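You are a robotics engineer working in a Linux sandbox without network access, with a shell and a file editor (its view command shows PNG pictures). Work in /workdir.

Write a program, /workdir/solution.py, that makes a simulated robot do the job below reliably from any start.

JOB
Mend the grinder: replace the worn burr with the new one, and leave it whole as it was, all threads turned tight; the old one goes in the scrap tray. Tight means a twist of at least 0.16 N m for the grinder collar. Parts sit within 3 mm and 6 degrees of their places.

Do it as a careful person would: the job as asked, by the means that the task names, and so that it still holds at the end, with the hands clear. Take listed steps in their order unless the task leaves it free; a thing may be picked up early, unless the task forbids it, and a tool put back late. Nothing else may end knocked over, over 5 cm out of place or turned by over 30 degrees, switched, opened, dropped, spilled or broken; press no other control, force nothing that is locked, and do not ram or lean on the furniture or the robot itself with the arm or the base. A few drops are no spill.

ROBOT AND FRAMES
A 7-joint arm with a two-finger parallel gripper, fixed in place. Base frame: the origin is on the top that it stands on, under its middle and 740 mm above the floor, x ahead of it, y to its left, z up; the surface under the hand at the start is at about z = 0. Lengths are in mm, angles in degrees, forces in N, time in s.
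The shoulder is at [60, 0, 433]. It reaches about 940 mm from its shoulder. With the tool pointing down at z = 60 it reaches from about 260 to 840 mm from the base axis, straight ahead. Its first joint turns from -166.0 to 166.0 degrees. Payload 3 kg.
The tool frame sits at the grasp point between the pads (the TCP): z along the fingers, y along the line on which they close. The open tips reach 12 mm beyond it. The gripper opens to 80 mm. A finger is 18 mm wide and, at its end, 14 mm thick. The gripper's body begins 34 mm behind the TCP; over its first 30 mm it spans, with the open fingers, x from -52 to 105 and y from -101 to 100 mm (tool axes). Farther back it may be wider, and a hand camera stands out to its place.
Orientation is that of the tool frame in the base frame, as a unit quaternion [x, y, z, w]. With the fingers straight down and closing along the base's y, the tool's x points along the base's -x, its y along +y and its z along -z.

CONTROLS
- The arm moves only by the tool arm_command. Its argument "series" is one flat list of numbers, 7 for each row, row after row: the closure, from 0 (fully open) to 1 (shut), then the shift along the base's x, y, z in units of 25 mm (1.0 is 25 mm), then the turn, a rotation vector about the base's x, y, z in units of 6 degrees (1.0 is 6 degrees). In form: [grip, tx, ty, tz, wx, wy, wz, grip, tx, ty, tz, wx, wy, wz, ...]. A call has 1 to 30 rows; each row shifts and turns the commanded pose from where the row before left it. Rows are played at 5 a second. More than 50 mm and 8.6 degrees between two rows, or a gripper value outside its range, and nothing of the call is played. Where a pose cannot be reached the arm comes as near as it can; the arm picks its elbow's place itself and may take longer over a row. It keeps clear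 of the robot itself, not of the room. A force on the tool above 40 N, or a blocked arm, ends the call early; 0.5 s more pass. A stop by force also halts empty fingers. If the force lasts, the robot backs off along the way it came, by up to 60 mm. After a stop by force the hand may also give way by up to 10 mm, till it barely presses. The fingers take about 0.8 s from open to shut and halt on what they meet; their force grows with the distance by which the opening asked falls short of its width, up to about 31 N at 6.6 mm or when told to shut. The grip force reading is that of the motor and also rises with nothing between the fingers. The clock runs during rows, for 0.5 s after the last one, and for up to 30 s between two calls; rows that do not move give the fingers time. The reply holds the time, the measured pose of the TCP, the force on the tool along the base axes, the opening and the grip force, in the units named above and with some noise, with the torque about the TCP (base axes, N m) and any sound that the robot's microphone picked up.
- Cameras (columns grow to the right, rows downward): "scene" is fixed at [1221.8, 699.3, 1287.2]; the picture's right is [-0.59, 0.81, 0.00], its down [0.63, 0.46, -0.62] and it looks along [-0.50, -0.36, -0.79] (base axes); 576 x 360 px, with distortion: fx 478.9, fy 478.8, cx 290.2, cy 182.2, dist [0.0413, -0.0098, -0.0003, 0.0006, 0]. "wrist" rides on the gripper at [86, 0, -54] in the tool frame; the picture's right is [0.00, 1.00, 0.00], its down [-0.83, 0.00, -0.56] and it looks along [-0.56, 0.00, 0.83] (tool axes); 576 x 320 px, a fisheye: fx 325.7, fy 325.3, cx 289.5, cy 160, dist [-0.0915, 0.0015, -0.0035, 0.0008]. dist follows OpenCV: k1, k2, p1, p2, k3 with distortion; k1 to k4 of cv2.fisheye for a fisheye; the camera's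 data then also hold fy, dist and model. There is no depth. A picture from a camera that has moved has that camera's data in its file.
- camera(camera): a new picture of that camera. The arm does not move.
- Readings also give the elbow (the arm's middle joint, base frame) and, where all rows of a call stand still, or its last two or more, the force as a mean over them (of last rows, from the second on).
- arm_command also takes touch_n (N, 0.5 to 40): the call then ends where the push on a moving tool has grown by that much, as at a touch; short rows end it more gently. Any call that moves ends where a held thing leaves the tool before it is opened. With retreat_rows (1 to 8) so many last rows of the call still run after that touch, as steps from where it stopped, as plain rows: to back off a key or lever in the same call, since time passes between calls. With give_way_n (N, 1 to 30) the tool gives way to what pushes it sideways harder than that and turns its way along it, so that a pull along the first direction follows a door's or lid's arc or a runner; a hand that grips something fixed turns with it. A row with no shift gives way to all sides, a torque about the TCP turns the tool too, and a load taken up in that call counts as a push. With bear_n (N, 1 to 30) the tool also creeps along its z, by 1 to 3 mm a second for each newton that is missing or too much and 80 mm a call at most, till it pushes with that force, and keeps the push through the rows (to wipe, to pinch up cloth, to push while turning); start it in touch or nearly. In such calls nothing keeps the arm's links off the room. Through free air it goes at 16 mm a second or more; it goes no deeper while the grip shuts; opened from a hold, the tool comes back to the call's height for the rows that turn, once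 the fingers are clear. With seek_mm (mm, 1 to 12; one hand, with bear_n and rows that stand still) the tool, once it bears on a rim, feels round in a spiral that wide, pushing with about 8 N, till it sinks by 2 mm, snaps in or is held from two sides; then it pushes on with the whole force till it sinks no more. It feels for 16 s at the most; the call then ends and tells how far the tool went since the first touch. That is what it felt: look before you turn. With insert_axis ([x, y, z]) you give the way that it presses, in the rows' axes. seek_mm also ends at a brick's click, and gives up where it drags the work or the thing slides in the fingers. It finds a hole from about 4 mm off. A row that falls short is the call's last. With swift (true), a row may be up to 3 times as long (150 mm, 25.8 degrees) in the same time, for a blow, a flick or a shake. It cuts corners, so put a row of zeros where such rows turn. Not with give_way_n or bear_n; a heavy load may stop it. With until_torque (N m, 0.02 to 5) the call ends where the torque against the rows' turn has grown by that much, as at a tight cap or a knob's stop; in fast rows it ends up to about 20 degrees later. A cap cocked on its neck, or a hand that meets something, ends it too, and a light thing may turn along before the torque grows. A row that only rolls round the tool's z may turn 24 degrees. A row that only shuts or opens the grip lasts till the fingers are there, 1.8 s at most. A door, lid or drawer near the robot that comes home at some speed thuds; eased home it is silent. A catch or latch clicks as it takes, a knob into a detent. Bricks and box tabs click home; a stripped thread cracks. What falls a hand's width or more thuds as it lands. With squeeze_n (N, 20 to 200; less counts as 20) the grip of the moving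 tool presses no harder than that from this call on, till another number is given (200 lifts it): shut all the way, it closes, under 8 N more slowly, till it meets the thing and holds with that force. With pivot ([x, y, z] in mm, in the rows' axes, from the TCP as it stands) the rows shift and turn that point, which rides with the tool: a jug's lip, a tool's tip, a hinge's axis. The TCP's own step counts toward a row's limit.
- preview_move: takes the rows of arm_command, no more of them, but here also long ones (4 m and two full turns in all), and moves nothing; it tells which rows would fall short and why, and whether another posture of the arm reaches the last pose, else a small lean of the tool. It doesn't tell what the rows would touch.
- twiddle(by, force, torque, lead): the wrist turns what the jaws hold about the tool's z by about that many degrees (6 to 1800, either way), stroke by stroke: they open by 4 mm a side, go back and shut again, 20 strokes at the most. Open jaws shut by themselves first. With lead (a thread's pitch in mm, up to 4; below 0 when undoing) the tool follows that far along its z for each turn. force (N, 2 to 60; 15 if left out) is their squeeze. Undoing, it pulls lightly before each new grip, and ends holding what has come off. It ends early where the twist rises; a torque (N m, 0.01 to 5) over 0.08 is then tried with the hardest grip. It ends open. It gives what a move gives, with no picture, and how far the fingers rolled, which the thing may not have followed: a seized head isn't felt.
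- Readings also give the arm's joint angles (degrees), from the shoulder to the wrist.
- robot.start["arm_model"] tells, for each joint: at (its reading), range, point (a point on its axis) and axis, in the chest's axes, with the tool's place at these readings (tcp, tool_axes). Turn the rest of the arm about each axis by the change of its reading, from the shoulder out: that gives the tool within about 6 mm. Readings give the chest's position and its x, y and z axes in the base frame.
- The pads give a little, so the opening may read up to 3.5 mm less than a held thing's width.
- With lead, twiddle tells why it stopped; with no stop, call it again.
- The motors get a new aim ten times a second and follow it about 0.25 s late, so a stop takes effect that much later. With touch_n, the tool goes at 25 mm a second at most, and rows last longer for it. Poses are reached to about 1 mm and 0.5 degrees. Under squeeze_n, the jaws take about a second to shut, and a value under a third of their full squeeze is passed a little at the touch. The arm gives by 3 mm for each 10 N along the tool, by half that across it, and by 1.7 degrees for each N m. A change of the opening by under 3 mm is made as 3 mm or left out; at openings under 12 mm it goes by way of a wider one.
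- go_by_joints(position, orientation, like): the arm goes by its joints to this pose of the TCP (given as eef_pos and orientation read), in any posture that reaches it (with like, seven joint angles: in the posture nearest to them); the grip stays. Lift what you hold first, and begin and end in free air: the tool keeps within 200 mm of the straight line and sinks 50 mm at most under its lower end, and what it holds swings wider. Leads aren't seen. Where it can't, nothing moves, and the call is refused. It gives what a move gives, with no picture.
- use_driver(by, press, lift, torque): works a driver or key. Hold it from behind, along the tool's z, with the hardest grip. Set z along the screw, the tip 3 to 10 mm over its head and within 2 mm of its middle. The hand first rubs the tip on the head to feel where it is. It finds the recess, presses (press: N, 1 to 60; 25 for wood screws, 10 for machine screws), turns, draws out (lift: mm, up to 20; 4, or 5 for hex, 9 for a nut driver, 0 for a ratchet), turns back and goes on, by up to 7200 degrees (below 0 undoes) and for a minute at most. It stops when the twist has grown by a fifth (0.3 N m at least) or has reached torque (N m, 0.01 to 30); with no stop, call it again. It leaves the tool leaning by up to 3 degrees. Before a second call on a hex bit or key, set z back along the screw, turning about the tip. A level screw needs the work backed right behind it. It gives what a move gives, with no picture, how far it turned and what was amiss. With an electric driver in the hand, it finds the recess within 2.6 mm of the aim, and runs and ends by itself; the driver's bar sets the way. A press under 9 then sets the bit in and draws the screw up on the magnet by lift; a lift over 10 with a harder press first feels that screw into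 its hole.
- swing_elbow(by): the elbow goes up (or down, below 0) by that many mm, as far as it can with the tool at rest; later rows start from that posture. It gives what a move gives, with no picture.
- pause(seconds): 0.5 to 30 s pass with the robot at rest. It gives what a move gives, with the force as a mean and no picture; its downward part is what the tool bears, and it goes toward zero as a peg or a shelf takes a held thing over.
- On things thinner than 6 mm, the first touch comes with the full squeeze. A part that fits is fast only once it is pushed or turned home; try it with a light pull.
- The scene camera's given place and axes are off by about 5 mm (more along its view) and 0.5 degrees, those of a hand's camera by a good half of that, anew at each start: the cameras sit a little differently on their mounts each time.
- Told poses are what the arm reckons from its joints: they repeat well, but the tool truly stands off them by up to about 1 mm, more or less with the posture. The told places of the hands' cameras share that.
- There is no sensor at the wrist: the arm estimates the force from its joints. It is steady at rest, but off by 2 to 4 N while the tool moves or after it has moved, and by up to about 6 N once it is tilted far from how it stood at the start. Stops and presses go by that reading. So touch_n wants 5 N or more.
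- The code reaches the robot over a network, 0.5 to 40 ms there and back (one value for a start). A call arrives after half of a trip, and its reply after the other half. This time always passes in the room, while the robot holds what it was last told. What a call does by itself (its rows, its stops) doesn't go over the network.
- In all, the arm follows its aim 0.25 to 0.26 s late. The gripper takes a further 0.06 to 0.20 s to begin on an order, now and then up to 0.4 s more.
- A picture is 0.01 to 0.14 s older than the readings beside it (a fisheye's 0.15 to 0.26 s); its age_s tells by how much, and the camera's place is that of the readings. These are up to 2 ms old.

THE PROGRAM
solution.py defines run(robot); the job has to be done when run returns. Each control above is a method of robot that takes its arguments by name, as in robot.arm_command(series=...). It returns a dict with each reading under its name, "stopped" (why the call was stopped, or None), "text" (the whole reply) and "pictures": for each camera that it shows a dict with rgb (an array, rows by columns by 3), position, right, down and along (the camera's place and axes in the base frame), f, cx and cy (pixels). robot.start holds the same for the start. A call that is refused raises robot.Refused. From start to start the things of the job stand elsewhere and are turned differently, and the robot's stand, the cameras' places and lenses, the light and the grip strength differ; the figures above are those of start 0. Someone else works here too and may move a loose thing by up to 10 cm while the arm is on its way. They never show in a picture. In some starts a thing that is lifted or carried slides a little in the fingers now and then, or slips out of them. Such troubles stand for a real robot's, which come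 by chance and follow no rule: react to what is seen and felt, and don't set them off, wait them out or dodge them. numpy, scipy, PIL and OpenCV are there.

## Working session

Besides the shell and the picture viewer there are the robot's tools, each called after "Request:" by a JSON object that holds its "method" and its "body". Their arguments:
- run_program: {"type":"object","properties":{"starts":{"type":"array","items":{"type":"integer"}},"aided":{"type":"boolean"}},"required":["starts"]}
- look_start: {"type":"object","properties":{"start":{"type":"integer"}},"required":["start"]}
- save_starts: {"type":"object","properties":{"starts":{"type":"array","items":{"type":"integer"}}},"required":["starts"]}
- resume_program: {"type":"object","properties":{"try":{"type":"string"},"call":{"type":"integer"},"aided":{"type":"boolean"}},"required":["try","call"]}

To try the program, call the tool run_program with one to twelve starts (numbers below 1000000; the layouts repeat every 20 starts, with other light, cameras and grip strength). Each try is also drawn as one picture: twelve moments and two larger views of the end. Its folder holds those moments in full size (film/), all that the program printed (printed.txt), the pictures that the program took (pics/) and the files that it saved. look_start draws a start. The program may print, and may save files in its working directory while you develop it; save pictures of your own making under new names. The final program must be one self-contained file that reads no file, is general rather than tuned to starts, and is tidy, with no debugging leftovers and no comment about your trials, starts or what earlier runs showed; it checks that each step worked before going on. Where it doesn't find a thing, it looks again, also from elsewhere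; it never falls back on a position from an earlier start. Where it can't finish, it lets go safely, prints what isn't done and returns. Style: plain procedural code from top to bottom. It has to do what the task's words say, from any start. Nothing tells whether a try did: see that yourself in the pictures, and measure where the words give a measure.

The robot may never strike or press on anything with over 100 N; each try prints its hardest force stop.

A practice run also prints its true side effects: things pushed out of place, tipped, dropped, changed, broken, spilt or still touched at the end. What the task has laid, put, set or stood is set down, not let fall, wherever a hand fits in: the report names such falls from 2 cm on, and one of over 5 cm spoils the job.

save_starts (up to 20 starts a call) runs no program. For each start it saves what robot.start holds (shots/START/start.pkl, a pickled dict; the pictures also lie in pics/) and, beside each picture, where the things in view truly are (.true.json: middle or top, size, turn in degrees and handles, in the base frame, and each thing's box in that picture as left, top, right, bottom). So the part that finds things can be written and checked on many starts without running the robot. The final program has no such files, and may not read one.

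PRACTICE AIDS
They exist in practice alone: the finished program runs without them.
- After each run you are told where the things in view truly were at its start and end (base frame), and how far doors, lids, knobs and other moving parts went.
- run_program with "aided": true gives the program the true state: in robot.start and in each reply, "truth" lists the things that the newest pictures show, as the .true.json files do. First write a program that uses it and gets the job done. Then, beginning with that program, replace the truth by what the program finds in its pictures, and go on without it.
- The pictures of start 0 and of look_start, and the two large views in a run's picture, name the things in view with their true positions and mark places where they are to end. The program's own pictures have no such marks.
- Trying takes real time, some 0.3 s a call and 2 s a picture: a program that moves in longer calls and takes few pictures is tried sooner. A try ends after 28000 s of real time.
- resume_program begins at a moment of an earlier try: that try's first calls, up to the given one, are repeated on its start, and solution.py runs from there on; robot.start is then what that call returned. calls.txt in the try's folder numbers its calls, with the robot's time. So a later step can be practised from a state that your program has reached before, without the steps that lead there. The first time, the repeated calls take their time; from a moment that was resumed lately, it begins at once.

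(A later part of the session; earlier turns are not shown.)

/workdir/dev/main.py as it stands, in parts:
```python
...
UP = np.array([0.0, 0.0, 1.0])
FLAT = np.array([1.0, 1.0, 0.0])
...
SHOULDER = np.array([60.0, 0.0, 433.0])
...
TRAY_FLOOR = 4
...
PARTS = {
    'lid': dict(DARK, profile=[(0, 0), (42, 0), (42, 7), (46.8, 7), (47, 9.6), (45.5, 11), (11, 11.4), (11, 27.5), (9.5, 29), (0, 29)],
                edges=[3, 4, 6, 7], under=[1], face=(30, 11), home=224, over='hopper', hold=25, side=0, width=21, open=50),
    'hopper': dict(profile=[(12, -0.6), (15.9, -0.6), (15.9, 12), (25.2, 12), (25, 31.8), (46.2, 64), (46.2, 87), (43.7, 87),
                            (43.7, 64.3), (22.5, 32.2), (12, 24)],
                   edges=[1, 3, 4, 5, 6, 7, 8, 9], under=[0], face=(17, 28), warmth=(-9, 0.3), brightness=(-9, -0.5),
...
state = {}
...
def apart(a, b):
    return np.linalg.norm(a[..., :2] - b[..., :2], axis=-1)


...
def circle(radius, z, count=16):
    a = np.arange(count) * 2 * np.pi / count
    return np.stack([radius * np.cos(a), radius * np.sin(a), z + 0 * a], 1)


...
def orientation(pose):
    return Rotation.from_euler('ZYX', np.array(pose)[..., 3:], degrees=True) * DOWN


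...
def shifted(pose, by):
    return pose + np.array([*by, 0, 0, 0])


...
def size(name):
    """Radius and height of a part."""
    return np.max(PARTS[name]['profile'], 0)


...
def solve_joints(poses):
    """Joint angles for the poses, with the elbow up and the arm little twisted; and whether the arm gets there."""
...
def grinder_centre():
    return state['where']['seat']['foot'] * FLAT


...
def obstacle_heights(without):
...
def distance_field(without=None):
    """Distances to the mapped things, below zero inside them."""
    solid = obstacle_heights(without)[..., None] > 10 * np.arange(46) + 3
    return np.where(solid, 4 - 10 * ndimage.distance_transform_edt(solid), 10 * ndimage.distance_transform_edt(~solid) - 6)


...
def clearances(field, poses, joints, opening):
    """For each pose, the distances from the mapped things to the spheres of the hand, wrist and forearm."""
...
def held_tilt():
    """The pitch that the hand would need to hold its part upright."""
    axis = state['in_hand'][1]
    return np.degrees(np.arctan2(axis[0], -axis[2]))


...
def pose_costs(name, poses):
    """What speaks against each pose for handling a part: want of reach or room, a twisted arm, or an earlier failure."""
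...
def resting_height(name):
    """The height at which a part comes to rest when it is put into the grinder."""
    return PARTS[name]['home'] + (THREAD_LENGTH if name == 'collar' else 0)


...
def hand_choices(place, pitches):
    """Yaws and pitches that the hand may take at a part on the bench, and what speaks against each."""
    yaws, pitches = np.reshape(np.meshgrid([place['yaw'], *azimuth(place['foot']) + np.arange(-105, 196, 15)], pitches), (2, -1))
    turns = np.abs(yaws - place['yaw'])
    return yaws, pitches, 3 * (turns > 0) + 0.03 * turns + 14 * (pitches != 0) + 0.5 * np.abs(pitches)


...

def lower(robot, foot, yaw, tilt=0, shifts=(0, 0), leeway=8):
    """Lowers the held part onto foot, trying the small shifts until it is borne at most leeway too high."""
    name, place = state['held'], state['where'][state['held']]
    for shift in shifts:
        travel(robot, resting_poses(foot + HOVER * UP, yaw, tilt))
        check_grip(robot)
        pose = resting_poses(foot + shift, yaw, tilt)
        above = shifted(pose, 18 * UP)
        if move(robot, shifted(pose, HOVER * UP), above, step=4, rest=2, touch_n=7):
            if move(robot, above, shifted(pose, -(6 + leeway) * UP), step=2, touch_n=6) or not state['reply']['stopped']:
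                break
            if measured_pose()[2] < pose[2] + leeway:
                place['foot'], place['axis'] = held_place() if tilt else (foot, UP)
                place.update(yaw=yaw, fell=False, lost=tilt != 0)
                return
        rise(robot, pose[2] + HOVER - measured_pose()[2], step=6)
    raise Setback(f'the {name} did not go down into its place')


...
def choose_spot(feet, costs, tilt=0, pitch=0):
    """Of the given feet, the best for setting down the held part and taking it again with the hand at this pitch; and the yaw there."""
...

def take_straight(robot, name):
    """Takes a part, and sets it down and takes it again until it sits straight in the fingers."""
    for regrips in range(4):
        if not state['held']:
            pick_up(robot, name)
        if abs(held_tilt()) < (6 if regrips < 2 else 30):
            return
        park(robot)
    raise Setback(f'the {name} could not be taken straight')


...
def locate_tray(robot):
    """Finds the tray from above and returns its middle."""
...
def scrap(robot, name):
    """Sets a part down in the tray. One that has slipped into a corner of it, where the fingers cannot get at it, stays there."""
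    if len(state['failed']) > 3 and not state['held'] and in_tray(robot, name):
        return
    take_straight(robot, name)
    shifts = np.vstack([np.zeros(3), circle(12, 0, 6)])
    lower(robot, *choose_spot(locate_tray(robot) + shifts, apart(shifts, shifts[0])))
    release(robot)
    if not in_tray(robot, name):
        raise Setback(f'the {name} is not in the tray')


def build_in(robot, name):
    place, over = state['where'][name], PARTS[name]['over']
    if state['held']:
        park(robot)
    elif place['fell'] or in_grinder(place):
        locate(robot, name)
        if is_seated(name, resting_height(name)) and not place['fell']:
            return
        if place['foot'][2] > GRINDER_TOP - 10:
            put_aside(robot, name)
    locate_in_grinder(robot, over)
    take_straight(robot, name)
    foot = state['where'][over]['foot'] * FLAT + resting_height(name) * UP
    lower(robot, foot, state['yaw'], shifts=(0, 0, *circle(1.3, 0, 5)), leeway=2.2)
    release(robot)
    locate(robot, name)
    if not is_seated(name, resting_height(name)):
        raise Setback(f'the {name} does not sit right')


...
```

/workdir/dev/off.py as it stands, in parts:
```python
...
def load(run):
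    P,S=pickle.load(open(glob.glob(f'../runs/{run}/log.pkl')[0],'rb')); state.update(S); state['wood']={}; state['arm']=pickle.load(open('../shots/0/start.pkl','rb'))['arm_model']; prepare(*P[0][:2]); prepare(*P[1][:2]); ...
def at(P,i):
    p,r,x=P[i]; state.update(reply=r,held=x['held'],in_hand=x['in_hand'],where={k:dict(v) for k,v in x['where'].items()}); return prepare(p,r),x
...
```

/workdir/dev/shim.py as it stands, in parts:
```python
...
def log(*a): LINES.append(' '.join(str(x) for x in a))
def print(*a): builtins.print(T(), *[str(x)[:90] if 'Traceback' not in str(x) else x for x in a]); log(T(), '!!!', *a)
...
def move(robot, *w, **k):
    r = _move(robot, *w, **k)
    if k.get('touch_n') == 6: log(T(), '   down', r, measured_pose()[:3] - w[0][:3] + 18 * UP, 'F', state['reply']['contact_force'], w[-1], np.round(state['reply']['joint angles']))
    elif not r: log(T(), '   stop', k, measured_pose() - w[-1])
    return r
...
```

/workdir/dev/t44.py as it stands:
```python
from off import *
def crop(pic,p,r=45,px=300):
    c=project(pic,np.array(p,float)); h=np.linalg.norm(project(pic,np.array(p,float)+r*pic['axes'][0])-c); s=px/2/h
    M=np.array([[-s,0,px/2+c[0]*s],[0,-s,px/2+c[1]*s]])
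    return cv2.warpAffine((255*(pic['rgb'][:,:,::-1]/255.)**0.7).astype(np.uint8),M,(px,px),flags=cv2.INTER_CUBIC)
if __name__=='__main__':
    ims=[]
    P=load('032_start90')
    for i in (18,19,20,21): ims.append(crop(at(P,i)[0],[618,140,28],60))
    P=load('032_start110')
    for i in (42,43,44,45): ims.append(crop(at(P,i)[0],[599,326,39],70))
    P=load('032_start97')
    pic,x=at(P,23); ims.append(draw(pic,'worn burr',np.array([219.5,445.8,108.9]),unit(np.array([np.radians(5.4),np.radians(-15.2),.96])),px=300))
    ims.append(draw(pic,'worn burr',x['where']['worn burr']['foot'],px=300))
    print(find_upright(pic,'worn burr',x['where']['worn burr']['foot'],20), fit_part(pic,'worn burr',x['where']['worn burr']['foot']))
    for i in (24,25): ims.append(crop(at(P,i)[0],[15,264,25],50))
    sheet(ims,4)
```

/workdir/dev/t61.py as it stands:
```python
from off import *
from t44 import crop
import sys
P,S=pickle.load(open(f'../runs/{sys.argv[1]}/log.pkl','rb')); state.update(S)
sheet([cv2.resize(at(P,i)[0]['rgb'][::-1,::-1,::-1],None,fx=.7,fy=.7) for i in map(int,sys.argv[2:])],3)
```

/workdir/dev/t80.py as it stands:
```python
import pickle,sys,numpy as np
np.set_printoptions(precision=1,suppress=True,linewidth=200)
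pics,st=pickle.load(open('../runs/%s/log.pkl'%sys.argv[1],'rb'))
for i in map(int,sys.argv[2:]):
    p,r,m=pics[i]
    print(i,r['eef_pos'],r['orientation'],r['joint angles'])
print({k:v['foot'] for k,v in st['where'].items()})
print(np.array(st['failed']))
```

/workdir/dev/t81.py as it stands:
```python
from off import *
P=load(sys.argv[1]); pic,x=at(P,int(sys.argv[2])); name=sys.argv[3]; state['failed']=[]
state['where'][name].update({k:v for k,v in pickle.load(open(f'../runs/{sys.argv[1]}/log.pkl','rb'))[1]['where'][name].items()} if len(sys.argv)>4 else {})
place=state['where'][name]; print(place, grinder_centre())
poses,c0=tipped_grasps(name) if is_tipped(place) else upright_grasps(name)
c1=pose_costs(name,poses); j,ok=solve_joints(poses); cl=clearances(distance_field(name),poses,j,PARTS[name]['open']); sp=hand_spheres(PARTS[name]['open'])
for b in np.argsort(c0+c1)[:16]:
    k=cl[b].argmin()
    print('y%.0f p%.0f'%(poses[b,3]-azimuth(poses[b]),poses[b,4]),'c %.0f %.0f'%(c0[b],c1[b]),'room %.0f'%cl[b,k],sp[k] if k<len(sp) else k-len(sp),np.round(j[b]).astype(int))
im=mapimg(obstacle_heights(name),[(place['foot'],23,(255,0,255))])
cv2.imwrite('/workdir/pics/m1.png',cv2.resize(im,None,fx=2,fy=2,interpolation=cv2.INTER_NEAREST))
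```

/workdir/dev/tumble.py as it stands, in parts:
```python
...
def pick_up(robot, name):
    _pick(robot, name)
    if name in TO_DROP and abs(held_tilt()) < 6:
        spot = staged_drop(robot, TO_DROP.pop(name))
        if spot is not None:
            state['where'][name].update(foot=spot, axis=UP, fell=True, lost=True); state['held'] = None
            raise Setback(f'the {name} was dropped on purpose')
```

```bash
cd /workdir/dev; grep -v straighten ../runs/049_start1/log.txt | cut -c1-190 | sed 's/  */ /g' | grep -A34 "staged drop worn"
```

```text
[267 561s] staged drop worn burr tilt 65 [295.7 523.9 0. ]
 [268 561s] arm_command [296.4, 524.1, 125.4] op 80.0 F [2.2, 3.3, 2.0] ['heard: thud']
[270 576s] !!! the worn burr was dropped on purpose; trying again
[288 605s] pic 39 search worn burr [303.2 529.9 22. ] lean [-44.9 -35.5] m 0.72 tilt 92 TRUE [294.0, 521.0] z[-7.0, 49.0] tilt 90
[294 629s] pic 40 see worn burr [302.8 529.1 22.2] lean [-45. -35.5] m 0.74 TRUE [294.0, 521.0] z[-7.0, 49.0] tilt 90
[297 634s] stop {'step': 4, 'touch_n': 7} [ 1.8 1.9 6.5 0.3 -0.5 -0.2]
[297 634s] !!! the fingers met something beside the worn burr; trying again
[301 638s] pic 41 see worn burr [302.6 528.9 22.2] lean [-44.8 -35.7] m 0.72 TRUE [294.0, 521.0] z[-7.0, 49.0] tilt 90
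[304 643s] stop {'step': 4, 'touch_n': 7} [ 2.7 2.6 7. -0.5 -0.2 -0.2]
[304 643s] !!! the fingers met something beside the worn burr; trying again
[308 647s] pic 42 see worn burr [302.5 528.9 22.2] lean [-44.8 -35.6] m 0.72 TRUE [294.0, 521.0] z[-7.0, 49.0] tilt 90
[311 652s] stop {'step': 4, 'touch_n': 7} [ 3.9 2.6 6.8 -0.1 -0.5 0.4]
[311 652s] !!! the fingers met something beside the worn burr; trying again
[318 668s] pic 43 see worn burr [302.6 529.7 21.2] lean [-44.9 -35.7] m 0.51 TRUE [294.0, 521.0] z[-7.0, 49.0] tilt 90
[322 671s] pic 45 see worn burr None TRUE [294.0, 521.0] z[-7.0, 49.0] tilt 90
[339 700s] pic 49 search worn burr [303.4 530.1 21.9] lean [-45. -35.4] m 0.72 tilt 92 TRUE [294.0, 521.0] z[-7.0, 49.0] tilt 90
[343 718s] grip worn burr [297.8 526.2 25.7 218. -27.8 0.4] err op 41.4 j [ 60. 58. 4. 90. 9. 58. -162.]
[349 727s] pic 50 held worn burr [7.3 0.2 0.2] [-49.9 0. ] change [-0.5 0.2 0. ] at [404.8 433.3 59.4] TRUE [394.0, 428.0] z[30.0, 87.0] tilt 92
[351 732s] down False [0.3 0.6 5.1] F [1.7, 2.4, 3.1] [399.8 431.8 11.3 201.5 -29.4 0. ] [ 39. 54. 10. 98. 4. 53. -158.]
[353 736s] stop {'turn': 3, 'rest': 1, 'touch_n': 10} [ 6.6 2.6 4.2 -0.7 -27.4 -0.5]
[353 736s] !!! the hand met something as it swung round the worn burr; trying again
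[371 764s] pic 54 search worn burr [405.6 438.3 21.2] lean [-54. -19.1] m 0.72 tilt 92 TRUE [394.0, 433.0] z[-5.0, 46.0] tilt 90
[374 777s] pic 55 see worn burr [404.1 438.1 20.4] lean [-53.9 -19.5] m 0.78 TRUE [394.0, 433.0] z[-5.0, 46.0] tilt 90
[378 780s] pic 57 see worn burr [404.2 438.1 19.9] lean [-53.8 -19.7] m 0.74 TRUE [394.0, 433.0] z[-5.0, 46.0] tilt 90
[382 786s] grip worn burr [393.4 434.7 16.5 200.5 -14. 0.6] err op 40.6 j [ 48. 51. 3. 109. 7. 33. -157.]
[389 806s] stop {'rest': 1, 'step': 5, 'touch_n': 12} [ 0.8 1.6 14.5 0.2 0. 0.7]
[389 806s] !!! the hand did not get through; trying again
[392 811s] stop {'rest': 1, 'step': 5, 'touch_n': 12} [ 1.1 0.2 14.7 -0.4 0.1 0.7]
[392 811s] !!! the hand did not get through; trying again
[395 816s] stop {'rest': 1, 'step': 5, 'touch_n': 12} [ 1.2 0.6 14.4 -0.3 0.2 0.8]
[395 816s] !!! the hand did not get through; trying again
[398 821s] stop {'rest': 1, 'step': 5, 'touch_n': 12} [ 1.3 -0.4 15.3 -0.6 0.1 0.6]
[398 821s] !!! the hand did not get through; trying again
 [402 828s] arm_command [417.9, 434.0, 74.9] op 40.6 F [2.2, 1.0, 3.1] ['stopped in row 15: the force on the tool passed its limit at 51 N (the readings are from after the stop); the comm
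[402 832s] stop {'rest': 1, 'step': 5, 'touch_n': 12} [ 1.1 1.7 18.9 0.2 0.5 0.1]
```

```bash
cd /workdir/dev; cat > t82.py <<'E'
from off import *
import os
runs=sorted(os.path.basename(os.path.dirname(f)) for f in glob.glob('../runs/0[2-4]*/log.pkl'))
seen=set(); n=0
for run in runs:
    if run[:3] in ('023','026','028','034','036','040','049') or 41<=int(run[:3])<=48: continue
    try: P,S=pickle.load(open(f'../runs/{run}/log.pkl','rb'))
    except Exception: continue
    if len(P)<30: continue
    n+=1; last={}
    for p,r,x in P:
        for name,pl in x['where'].items():
            if name in('seat',): continue
            if x['held']==name or pl.get('fell') or pl['foot'][2]>3: last.pop(name,None); continue
            if name in last and apart(last[name],pl['foot'])>10:
                G=x['where']['seat']['foot']
                oth=min([apart(o['foot'],pl['foot']) for k,o in x['where'].items() if k!=name and o['foot'][2]<6] or [999])
                print(run,name,'moved %.0f'%apart(last[name],pl['foot']),'G %.0f -> %.0f'%(apart(G,last[name]),apart(G,pl['foot'])),'other %.0f'%oth,'reach %.0f'%apart(pl['foot'],SHOULDER))
            last[name]=pl['foot']
print(n)
E
python3 t82.py
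```

```text
021_start10 new burr moved 69 G 193 -> 177 other 240 reach 287
021_start14 lid moved 70 G 233 -> 178 other 285 reach 302
021_start38 new burr moved 89 G 199 -> 114 other 161 reach 322
022_start17 ring moved 94 G 336 -> 414 other 218 reach 382
022_start19 new burr moved 60 G 199 -> 223 other 170 reach 252
025_start21 new burr moved 99 G 182 -> 214 other 97 reach 243
025_start32 collar moved 33 G 158 -> 163 other 123 reach 570
025_start32 collar moved 40 G 163 -> 177 other 141 reach 563
030_start44 ring moved 54 G 148 -> 105 other 116 reach 559
030_start45 lid moved 74 G 247 -> 321 other 193 reach 777
030_start53 lid moved 88 G 279 -> 367 other 261 reach 798
031_start69 new burr moved 82 G 285 -> 322 other 111 reach 765
031_start70 new burr moved 56 G 251 -> 278 other 76 reach 563
031_start76 hopper moved 114 G 209 -> 207 other 221 reach 525
032_start84 ring moved 58 G 171 -> 124 other 141 reach 532
032_start95 collar moved 66 G 337 -> 380 other 154 reach 706
033_start0 collar moved 73 G 117 -> 178 other 130 reach 605
033_start0 worn burr moved 58 G 173 -> 207 other 67 reach 646
033_start0 hopper moved 45 G 213 -> 190 other 75 reach 623
033_start0 hopper moved 47 G 190 -> 210 other 120 reach 629
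033_start11 new burr moved 63 G 272 -> 234 other 999 reach 646
033_start11 collar moved 164 G 152 -> 127 other 129 reach 459
033_start11 lid moved 121 G 304 -> 192 other 61 reach 608
033_start12 new burr moved 316 G 138 -> 180 other 999 reach 601
033_start12 new burr moved 37 G 180 -> 164 other 999 reach 575
033_start12 lid moved 107 G 309 -> 206 other 82 reach 634
033_start12 lid moved 48 G 206 -> 183 other 72 reach 613
033_start14 new burr moved 126 G 247 -> 170 other 999 reach 574
033_start18 new burr moved 295 G 198 -> 179 other 999 reach 559
033_start18 new burr moved 59 G 179 -> 182 other 999 reach 520
033_start18 new burr moved 122 G 269 -> 150 other 999 reach 551
033_start18 new burr moved 45 G 150 -> 119 other 999 reach 507
033_start18 new burr moved 71 G 227 -> 179 other 999 reach 604
033_start18 hopper moved 91 G 299 -> 215 other 117 reach 578
033_start18 lid moved 279 G 324 -> 245 other 114 reach 661
033_start2 collar moved 53 G 206 -> 202 other 51 reach 501
033_start2 ring moved 38 G 269 -> 276 other 79 reach 566
033_start2 worn burr moved 62 G 122 -> 168 other 48 reach 550
033_start2 hopper moved 337 G 210 -> 178 other 134 reach 617
033_start2 hopper moved 53 G 178 -> 154 other 81 reach 582
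033_start2 lid moved 90 G 270 -> 287 other 94 reach 639
033_start3 lid moved 121 G 255 -> 193 other 71 reach 666
033_start6 new burr moved 395 G 154 -> 241 other 999 reach 666
033_start6 hopper moved 92 G 348 -> 256 other 76 reach 629
033_start6 lid moved 187 G 282 -> 193 other 42 reach 615
033_start8 new burr moved 309 G 135 -> 175 other 999 reach 604
033_start8 collar moved 49 G 132 -> 166 other 73 reach 542
033_start8 hopper moved 109 G 319 -> 210 other 74 reach 633
033_start8 lid moved 61 G 236 -> 278 other 110 reach 667
033_start9 new burr moved 187 G 286 -> 178 other 999 reach 612
033_start9 new burr moved 47 G 178 -> 143 other 999 reach 568
033_start9 new burr moved 76 G 255 -> 179 other 999 reach 622
033_start9 new burr moved 45 G 179 -> 147 other 999 reach 589
033_start9 collar moved 141 G 141 -> 223 other 62 reach 662
033_start9 ring moved 68 G 143 -> 141 other 168 reach 522
033_start9 hopper moved 139 G 202 -> 156 other 77 reach 580
033_start9 hopper moved 15 G 156 -> 143 other 67 reach 565
033_start9 lid moved 421 G 309 -> 148 other 43 reach 590
033_start9 lid moved 26 G 148 -> 128 other 36 reach 567
038_start125 collar moved 58 G 140 -> 155 other 120 reach 595
039_start135 collar moved 86 G 337 -> 353 other 119 reach 704
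93
```

```bash
cd /workdir/dev; cat > t83.py <<'E'
from off import *
import os
rng=np.random.default_rng(0)
runs=sorted(os.path.basename(os.path.dirname(f)) for f in glob.glob('../runs/03[89]*/log.pkl'))[:20]
def variant(name,pitches,offs):
    part,place,poses,cs=PARTS[name],state['where'][name],[],[]
    for yaw,pitch,c in zip(*hand_choices(place,pitches)):
        turn=orientation([0,0,0,yaw,pitch,0])
        for o in offs:
            point=place['foot']+UP*(part['hold']+0.11*abs(pitch))+turn.apply([0,part['side'],0])+orientation([0,0,0,yaw,0,0]).apply([o,0,0])
            poses.append([*point,yaw,pitch,0]); cs.append(c+3*abs(o))
    return np.array(poses),np.array(cs)
V={'now':((0,12,-12,24,-24,36,-36),(0,)),'p6':((0,5,-5,12,-12,18,-18,24,-24,36,-36),(0,)),'off':((0,12,-12,24,-24,36,-36),(0,5,-5)),'both':((0,5,-5,12,-12,18,-18,24,-24,36,-36),(0,5,-5))}
res={k:[] for k in V}; info=[]
for run in runs:
    P=load(run)
    idx=[i for i,(p,r,x) in enumerate(P) if x['where'] and x['held'] is None and all(x['where'][n]['foot'][2]<6 for n in ('lid','hopper','collar','ring','worn burr','new burr'))]
    if not idx: continue
    pic,x=at(P,idx[0]); state['failed']=[]
    for name in ('new burr','ring','collar','hopper','lid'):
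        place=state['where'][name]; home=place['foot'].copy(); h=obstacle_heights(name); free=10*ndimage.distance_transform_edt(h==0)
        k=0
        for _ in range(40):
            a=rng.uniform(0,6.283); f=home+rng.uniform(50,100)*np.array([np.cos(a),np.sin(a),0])
            c=((f-state['grid'][0,0])[[1,0]]/10)[:,None]
            if ndimage.map_coordinates(free,c,order=1)[0]<size(name)[0]+20 or ndimage.map_coordinates(state['inland'],c,order=1)[0]<size(name)[0]: continue
            place['foot']=f
            field=distance_field(name)
            for key,(pt,of) in V.items():
                if key!='now' and res['now'][-1]>5: res[key].append(res['now'][-1]); continue
                poses,c0=variant(name,pt,of if name!='hopper' else (0,)); c1=pose_costs(name,poses); b=np.argmin(c0+c1)
                j,ok=solve_joints(poses[b:b+1]); res[key].append(clearances(field,poses[b:b+1],j,PARTS[name]['open']).min() if np.isfinite(c1[b]) else -99)
            info.append((run,name,apart(f,grinder_centre()),apart(f,SHOULDER)))
            k+=1
            if k==4: break
        place['foot']=home
        if name=='new burr': place['foot']=grinder_centre()+105*UP
for k,v in res.items(): v=np.array(v); print(k,len(v),[(t,int((v<t).sum())) for t in (4,0,-4,-8,-50)])
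for i,t in enumerate(info):
    if res['now'][i]<0: print(t[0],t[1],'G %.0f reach %.0f'%t[2:],[round(res[k][i]) for k in V])
E
OMP_NUM_THREADS=1 timeout 560 python3 t83.py
```

```text
now 378 [(4, 20), (0, 7), (-4, 3), (-8, 2), (-50, 0)]
p6 378 [(4, 18), (0, 5), (-4, 3), (-8, 2), (-50, 0)]
off 378 [(4, 16), (0, 4), (-4, 2), (-8, 2), (-50, 0)]
both 378 [(4, 15), (0, 4), (-4, 2), (-8, 2), (-50, 0)]
038_start123 ring G 135 reach 400 [-3, 1, 0, 1]
038_start124 ring G 113 reach 551 [-6, -6, 0, 0]
038_start124 ring G 104 reach 548 [-2, -2, 1, 1]
038_start125 new burr G 149 reach 309 [-1, 3, 2, 2]
039_start138 new burr G 286 reach 255 [-22, -22, -22, -22]
039_start138 new burr G 288 reach 255 [-24, -24, -24, -24]
039_start139 ring G 140 reach 319 [-4, -4, -1, -1]
```

```bash
cd /workdir/dev; cat ed.py; python3 - <<'E'
s=open('main.py').read()
def rep(a,b):
    global s
    assert s.count(a)==1,a
    s=s.replace(a,b)
rep('''def lower(robot, foot, yaw, tilt=0, shifts=(0, 0), leeway=8):
    """Lowers the held part onto foot, trying the small shifts until it is borne at most leeway too high."""
    name, place = state['held'], state['where'][state['held']]
    for shift in shifts:
''','''def lower(robot, foot, yaw, tilt=0):
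    """Lowers the held part onto foot until it is borne.

    In the grinder, small shifts are tried until it goes right down. Elsewhere it may touch early, having slid in the fingers.
    """
    name, place = state['held'], state['where'][state['held']]
    shifts, leeway = ((0, 0, *circle(1.3, 0, 5)), 2.2) if foot[2] > TRAY_FLOOR else ((0, 0), min(8 + 4 * len(state['failed']), 20))
    for shift in shifts:
''')
rep("above = shifted(pose, 18 * UP)","above = shifted(pose, (16 + leeway) * UP)")
rep("""    foot = state['where'][over]['foot'] * FLAT + resting_height(name) * UP
    lower(robot, foot, state['yaw'], shifts=(0, 0, *circle(1.3, 0, 5)), leeway=2.2)
""","""    lower(robot, state['where'][over]['foot'] * FLAT + resting_height(name) * UP, state['yaw'])
""")
rep('''    take_straight(robot, name)
    shifts = np.vstack([np.zeros(3), circle(12, 0, 6)])
    lower(robot, *choose_spot(locate_tray(robot) + shifts, apart(shifts, shifts[0])))
''','''    if not state['held']:
        pick_up(robot, name)
    shifts, tilt = np.vstack([np.zeros(3), circle(12, 0, 6)]), held_tilt() - np.clip(held_tilt(), -12, 12)
    lower(robot, *choose_spot(locate_tray(robot) + shifts, apart(shifts, shifts[0]), tilt), tilt)
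''')
rep('"""Sets a part down in the tray. One that has slipped into a corner of it, where the fingers cannot get at it, stays there."""','"""Sets a part down in the tray, any way up. One that has slipped into a corner of it, where the fingers cannot get, stays there."""')
open('main.py','w').write(s)
E
sed -i 's/measured_pose()\[:3\] - w\[0\]\[:3\] + 18 \* UP/measured_pose()[:3] - w[-1][:3] - ((w[0][2] - w[-1][2]) \/ 2 - 5) * UP/' shim.py; grep -n "down" shim.py; cat drop.py tumble.py; cp main.py main_v49.py
```

```text
import re
class Ed:
    def __init__(self, f='main.py'): self.f=f; self.s=open(f).read()
    def fn(self, name, new):
        m=re.search(r'^def %s\(.*?(?=\n\n\n|\Z)'%name, self.s, re.S|re.M); assert m, name
        end=m.end()+(3 if not new else 0)
        self.s=self.s[:m.start()]+new.strip('\n')+self.s[end:]
    def rep(self, a, b, n=1):
        assert self.s.count(a)>=1, a
        assert n==0 or self.s.count(a)==n, (a, self.s.count(a))
        self.s=self.s.replace(a,b)
    def save(self): open(self.f,'w').write(self.s.rstrip('\n')+'\n')
54:    if k.get('touch_n') == 6: log(T(), '   down', r, measured_pose()[:3] - w[-1][:3] - ((w[0][2] - w[-1][2]) / 2 - 5) * UP, 'F', state['reply']['contact_force'], w[-1], np.round(state['reply']['joint angles']))


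# ======== staged drops (development only) ========
RNG = np.random.default_rng()
def staged_drop(robot, tilts, near=None):
    """Carries the held part to a random spot, turns the hand and lets go; returns the spot."""
    name, grid = state['held'], state['grid']
    bare = 10 * ndimage.distance_transform_edt(obstacle_heights(name) == 0)
    reach = apart(grid, SHOULDER)
    ok = (bare > (45 if near is None else near)) & (state['inland'] > 110) & (reach > 380) & (reach < 680) & (apart(grid, grinder_centre()) < 380)
    if near is not None: ok &= bare < near + 40
    spots, field = grid[ok], distance_field()
    for k in range(400):
        spot = spots[RNG.integers(len(spots))]
        tilt = RNG.uniform(*tilts) * (1 - max(k - 250, 0) / 300)
        start = np.array([*spot[:2], 170, azimuth(spot) + RNG.uniform(-50, 50), 0, 0])
        end = start + [0, 0, RNG.uniform(-75, -40), 0, tilt, 0]
        turned = end + [0, 0, 170 - end[2], 0, 0, 0]
        path = np.vstack([np.linspace(start, turned, 8), end])
        j, good = solve_joints(path)
        if good.all() and wrist_bend(j).min() > 12 and clearances(field, path, j, 80).min() > 15:
            break
    else:
        log('no staging pose'); return None
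    travel(robot, start)
    rows = lambda a, b, n: [state['closure'], *(b - a)[:3] / 25 / n, *(orientation(a + (b - a) / n) * orientation(a).inv()).as_rotvec(degrees=True) / 6] * n
    robot.arm_command(series=rows(start, turned, 24)); robot.arm_command(series=rows(turned, end, 6))
    log(T(), 'staged drop', name, 'tilt %.0f' % tilt, spot)
    state['closure'] = 0
    robot.arm_command(series=[0, 0, 0, 0, 0, 0, 0] * 4)
    robot.arm_command(series=rows(end, turned, 4)); state['reply'] = robot.arm_command(series=rows(turned, start, 20))
    return spot
TO_DROP = {'collar': (70, 100)}
TO_DROP.update([[('worn burr', (70, 100)), ('new burr', (70, 100)), ('ring', (85, 110)), ('ring', (85, 110))][RNG.integers(4)]])
_pick = pick_up
def pick_up(robot, name):
    _pick(robot, name)
    if name in TO_DROP and abs(held_tilt()) < 6:
        spot = staged_drop(robot, TO_DROP.pop(name))
        if spot is not None:
            state['where'][name].update(foot=spot, axis=UP, fell=True, lost=True); state['held'] = None
            raise Setback(f'the {name} was dropped on purpose')
```

```bash
cd /workdir/dev; sed -e '1s/.*/TO_DROP = {"worn burr": (70, 100)}/' -e '2d' tumble.py > tumble2.py; cat main.py shim.py drop.py tumble2.py > ../solution.py; python3 -c "import ast;ast.parse(open('../solution.py').read())"; cat stats.sh
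```

```text
#!/bin/bash
# per try: leaning grips, failed set-downs, unseen parts, stops
for d in /workdir/runs/$1_start*; do python3 - $d <<'PY'
import sys,re
L=open(sys.argv[1]+'/log.txt').read().split('\n')
num=lambda s:[float(x) for x in s.split()]
lean=[];down=[]
for l in L:
    m=re.search(r'grip (.*?) \[(.*?)\] err',l)
    if m and abs(num(m[2])[4])+abs(num(m[2])[5])>5: lean.append('%s%d'%(m[1][:3],num(m[2])[4]))
    m=re.search(r'down (\w+) \[(.*?)\] F',l)
    if m and (num(m[2])[2]>2.2 or m[1]=='True'): down.append(num(m[2])[2])
none=[re.search(r'see (.*) None',l)[1] for l in L if re.search(r'see .* None',l)]
stops=[l for l in L if ' stop ' in l and "'step': 1.5" not in l]
odd=[l for l in L if 'REFUSED' in l or 'thud' in l or 'crack' in l or 'out of reach' in l]
low=[float(m[1]) for l in L for m in [re.search(r'see .* m (\S+)',l)] if m]
if lean or down or none or stops or odd or min(low)<0.66: print(sys.argv[1].split('start')[1],'lean',lean,'down',down,'none',none,'stops',len(stops),'odd',len(odd),'low',min(low))
PY
done
```

Request:
{"method": "run_program", "body": {"starts": [1,4,6,7,13,19], "aided": true}}

```text
start 1: the program ran to its end; ended at 734 s after 377 calls; force stops 0; side effects: none; picture: runs/050_start1/film.png
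truly, at the start (base frame, mm): new burr middle [269.0, 221.0, 12.0], turned -95.0 degrees; bean hopper middle [276.0, 403.0, 187.0], turned 45.0 degrees; hopper lid middle [276.0, 403.0, 239.0], turned 45.0 degrees; grinder collar middle [276.0, 403.0, 133.0], turned 45.0 degrees; scrap tray top [481.0, 523.0, 4.0], turned 45.0 degrees
truly, at the end (base frame, mm): bean hopper middle [276.0, 403.0, 187.0], turned 46.0 degrees; hopper lid middle [277.0, 403.0, 239.0], turned 45.0 degrees; grinder collar middle [276.0, 403.0, 133.0], turned -8.0 degrees; worn burr middle [482.0, 527.0, 16.0], turned -121.0 degrees; scrap tray top [480.0, 523.0, 4.0], turned 45.0 degrees; grinder body middle [295.0, 383.0, 64.0], turned 45.0 degrees; leaflet middle [-2.0, 464.0, 133.0], turned 45.0 degrees
[177 331s] the worn burr was dropped on purpose; trying again
[376 731s] The grinder is mended.
[377 734s] real 827 s, cpu 46

start 4: the program ran to its end; ended at 532 s after 306 calls; force stops 0; side effects: none; picture: runs/050_start4/film.png
truly, at the start (base frame, mm): new burr middle [206.0, 287.0, 12.0], turned -25.0 degrees; bean hopper middle [276.0, 403.0, 187.0], turned 45.0 degrees; hopper lid middle [276.0, 403.0, 239.0], turned 45.0 degrees; grinder collar middle [276.0, 403.0, 133.0], turned 45.0 degrees; scrap tray top [481.0, 523.0, 4.0], turned 45.0 degrees
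truly, at the end (base frame, mm): new burr middle [206.0, 287.0, 12.0], turned -25.0 degrees; pressure ring middle [306.0, 253.0, 8.0], turned 45.0 degrees; bean hopper middle [247.0, 714.0, 44.0], turned -165.0 degrees; hopper lid middle [366.0, 634.0, 15.0], turned 62.0 degrees; grinder collar middle [330.0, 543.0, 24.0], turned 112.0 degrees; worn burr middle [333.0, 464.0, 12.0], turned -68.0 degrees; scrap tray top [479.0, 522.0, 4.0], turned 45.0 degrees; scrap tray middle [479.0, 522.0, 14.0], turned 45.0 degrees; grinder body middle [295.0, 384.0, 64.0], turned 45.0 degrees
[180 315s] the worn burr was dropped on purpose; trying again
[204 362s] the hand did not get through; trying again
[214 382s] the fingers met something beside the worn burr; trying again
[224 404s] the fingers met something beside the worn burr; trying again
[238 427s] the fingers met something beside the worn burr; trying again
[252 451s] the fingers met something beside the worn burr; trying again
[266 473s] the fingers met something beside the worn burr; trying again
[279 494s] the hand did not get through; trying again
[292 515s] the fingers met something beside the worn burr; trying again
[304 527s] the fingers met something beside the worn burr; trying again
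[305 529s] Giving up: the fingers met something beside the worn burr. Not done: scrap the worn burr, put in the new burr, put back the ring, put back the collar, tighten 
[306 532s] real 538 s, cpu 38

start 6: the program ran to its end; ended at 786 s after 411 calls; force stops 0; side effects: none; picture: runs/050_start6/film.png
truly, at the start (base frame, mm): new burr middle [288.0, 215.0, 12.0], turned -83.0 degrees; bean hopper middle [311.0, 368.0, 187.0], turned 45.0 degrees; hopper lid middle [311.0, 368.0, 239.0], turned 45.0 degrees; grinder collar middle [311.0, 368.0, 133.0], turned 45.0 degrees; scrap tray top [516.0, 488.0, 4.0], turned 45.0 degrees; leaflet middle [-50.0, 418.0, 133.0], turned 39.0 degrees
truly, at the end (base frame, mm): bean hopper middle [311.0, 367.0, 187.0], turned 47.0 degrees; hopper lid middle [311.0, 368.0, 239.0], turned -34.0 degrees; grinder collar middle [311.0, 367.0, 133.0], turned 4.0 degrees; worn burr middle [518.0, 491.0, 16.0], turned 153.0 degrees; scrap tray top [516.0, 488.0, 4.0], turned 45.0 degrees; grinder body middle [330.0, 348.0, 64.0], turned 44.0 degrees
[181 320s] the worn burr was dropped on purpose; trying again
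[363 683s] the lid slipped out of the fingers; trying again
[410 783s] The grinder is mended.
[411 786s] real 873 s, cpu 74

start 7: the program ran to its end; ended at 582 s after 314 calls; force stops 0; side effects: none; picture: runs/050_start7/film.png
truly, at the start (base frame, mm): new burr middle [335.0, 203.0, 12.0], turned -146.0 degrees; bean hopper middle [311.0, 368.0, 187.0], turned 45.0 degrees; hopper lid middle [311.0, 368.0, 239.0], turned 45.0 degrees; grinder collar middle [311.0, 368.0, 133.0], turned 45.0 degrees; scrap tray top [516.0, 488.0, 4.0], turned 45.0 degrees; leaflet middle [-3.0, 467.0, 133.0], turned 34.0 degrees
truly, at the end (base frame, mm): new burr middle [335.0, 203.0, 12.0], turned -146.0 degrees; pressure ring middle [380.0, 499.0, 8.0], turned 151.0 degrees; bean hopper middle [101.0, 339.0, 44.0], turned 87.0 degrees; hopper lid middle [420.0, 618.0, 15.0], turned 34.0 degrees; grinder collar middle [461.0, 359.0, 24.0], turned 97.0 degrees; worn burr middle [284.0, 481.0, 12.0], turned -66.0 degrees; scrap tray top [516.0, 488.0, 4.0], turned 45.0 degrees; grinder body middle [330.0, 348.0, 64.0], turned 45.0 degrees; scrap tray middle [516.0, 488.0, 14.0], turned 45.0 degrees; leaflet middle [-3.0, 467.0, 133.0], turned 34.0 degrees
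[180 328s] the worn burr was dropped on purpose; trying again
[208 387s] the fingers met something beside the worn burr; trying again
[218 409s] the fingers met something beside the worn burr; trying again
[228 430s] the fingers met something beside the worn burr; trying again
[242 455s] the fingers met something beside the worn burr; trying again
[256 479s] the fingers met something beside the worn burr; trying again
[270 504s] the fingers met something beside the worn burr; trying again
[284 528s] the fingers met something beside the worn burr; trying again
[298 553s] the fingers met something beside the worn burr; trying again
[312 577s] the fingers met something beside the worn burr; trying again
[313 579s] Giving up: the fingers met something beside the worn burr. Not done: scrap the worn burr, put in the new burr, put back the ring, put back the collar, tighten 
[314 582s] real 588 s, cpu 40

start 13: the program ran to its end; ended at 815 s after 437 calls; force stops 0; side effects: none; picture: runs/050_start13/film.png
truly, at the start (base frame, mm): new burr middle [186.0, 285.0, 12.0], turned 27.0 degrees; bean hopper middle [311.0, 368.0, 187.0], turned 45.0 degrees; hopper lid middle [311.0, 368.0, 239.0], turned 45.0 degrees; grinder collar middle [311.0, 368.0, 133.0], turned 45.0 degrees; scrap tray top [516.0, 488.0, 4.0], turned 45.0 degrees
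truly, at the end (base frame, mm): bean hopper middle [311.0, 367.0, 187.0], turned 46.0 degrees; hopper lid middle [311.0, 367.0, 239.0], turned 45.0 degrees; grinder collar middle [311.0, 368.0, 133.0], turned 4.0 degrees; worn burr middle [515.0, 487.0, 16.0], turned 123.0 degrees; scrap tray top [516.0, 488.0, 4.0], turned 45.0 degrees; grinder body middle [330.0, 348.0, 64.0], turned 45.0 degrees
[176 317s] the worn burr was dropped on purpose; trying again
[436 811s] The grinder is mended.
[437 815s] real 918 s, cpu 60

start 19: the program ran to its end; ended at 840 s after 417 calls; force stops 0; side effects: none; picture: runs/050_start19/film.png
truly, at the start (base frame, mm): new burr middle [290.0, 205.0, 12.0], turned 84.0 degrees; bean hopper middle [276.0, 403.0, 187.0], turned 45.0 degrees; hopper lid middle [276.0, 403.0, 239.0], turned 45.0 degrees; grinder collar middle [276.0, 403.0, 133.0], turned 45.0 degrees; scrap tray top [481.0, 523.0, 4.0], turned 45.0 degrees; grinder body middle [295.0, 384.0, 64.0], turned 45.0 degrees
truly, at the end (base frame, mm): 
[171 313s] the worn burr was dropped on purpose; trying again
[339 668s] the hopper slipped out of the fingers; trying again
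[416 837s] The grinder is mended.
[417 840s] real 951 s, cpu 95
```

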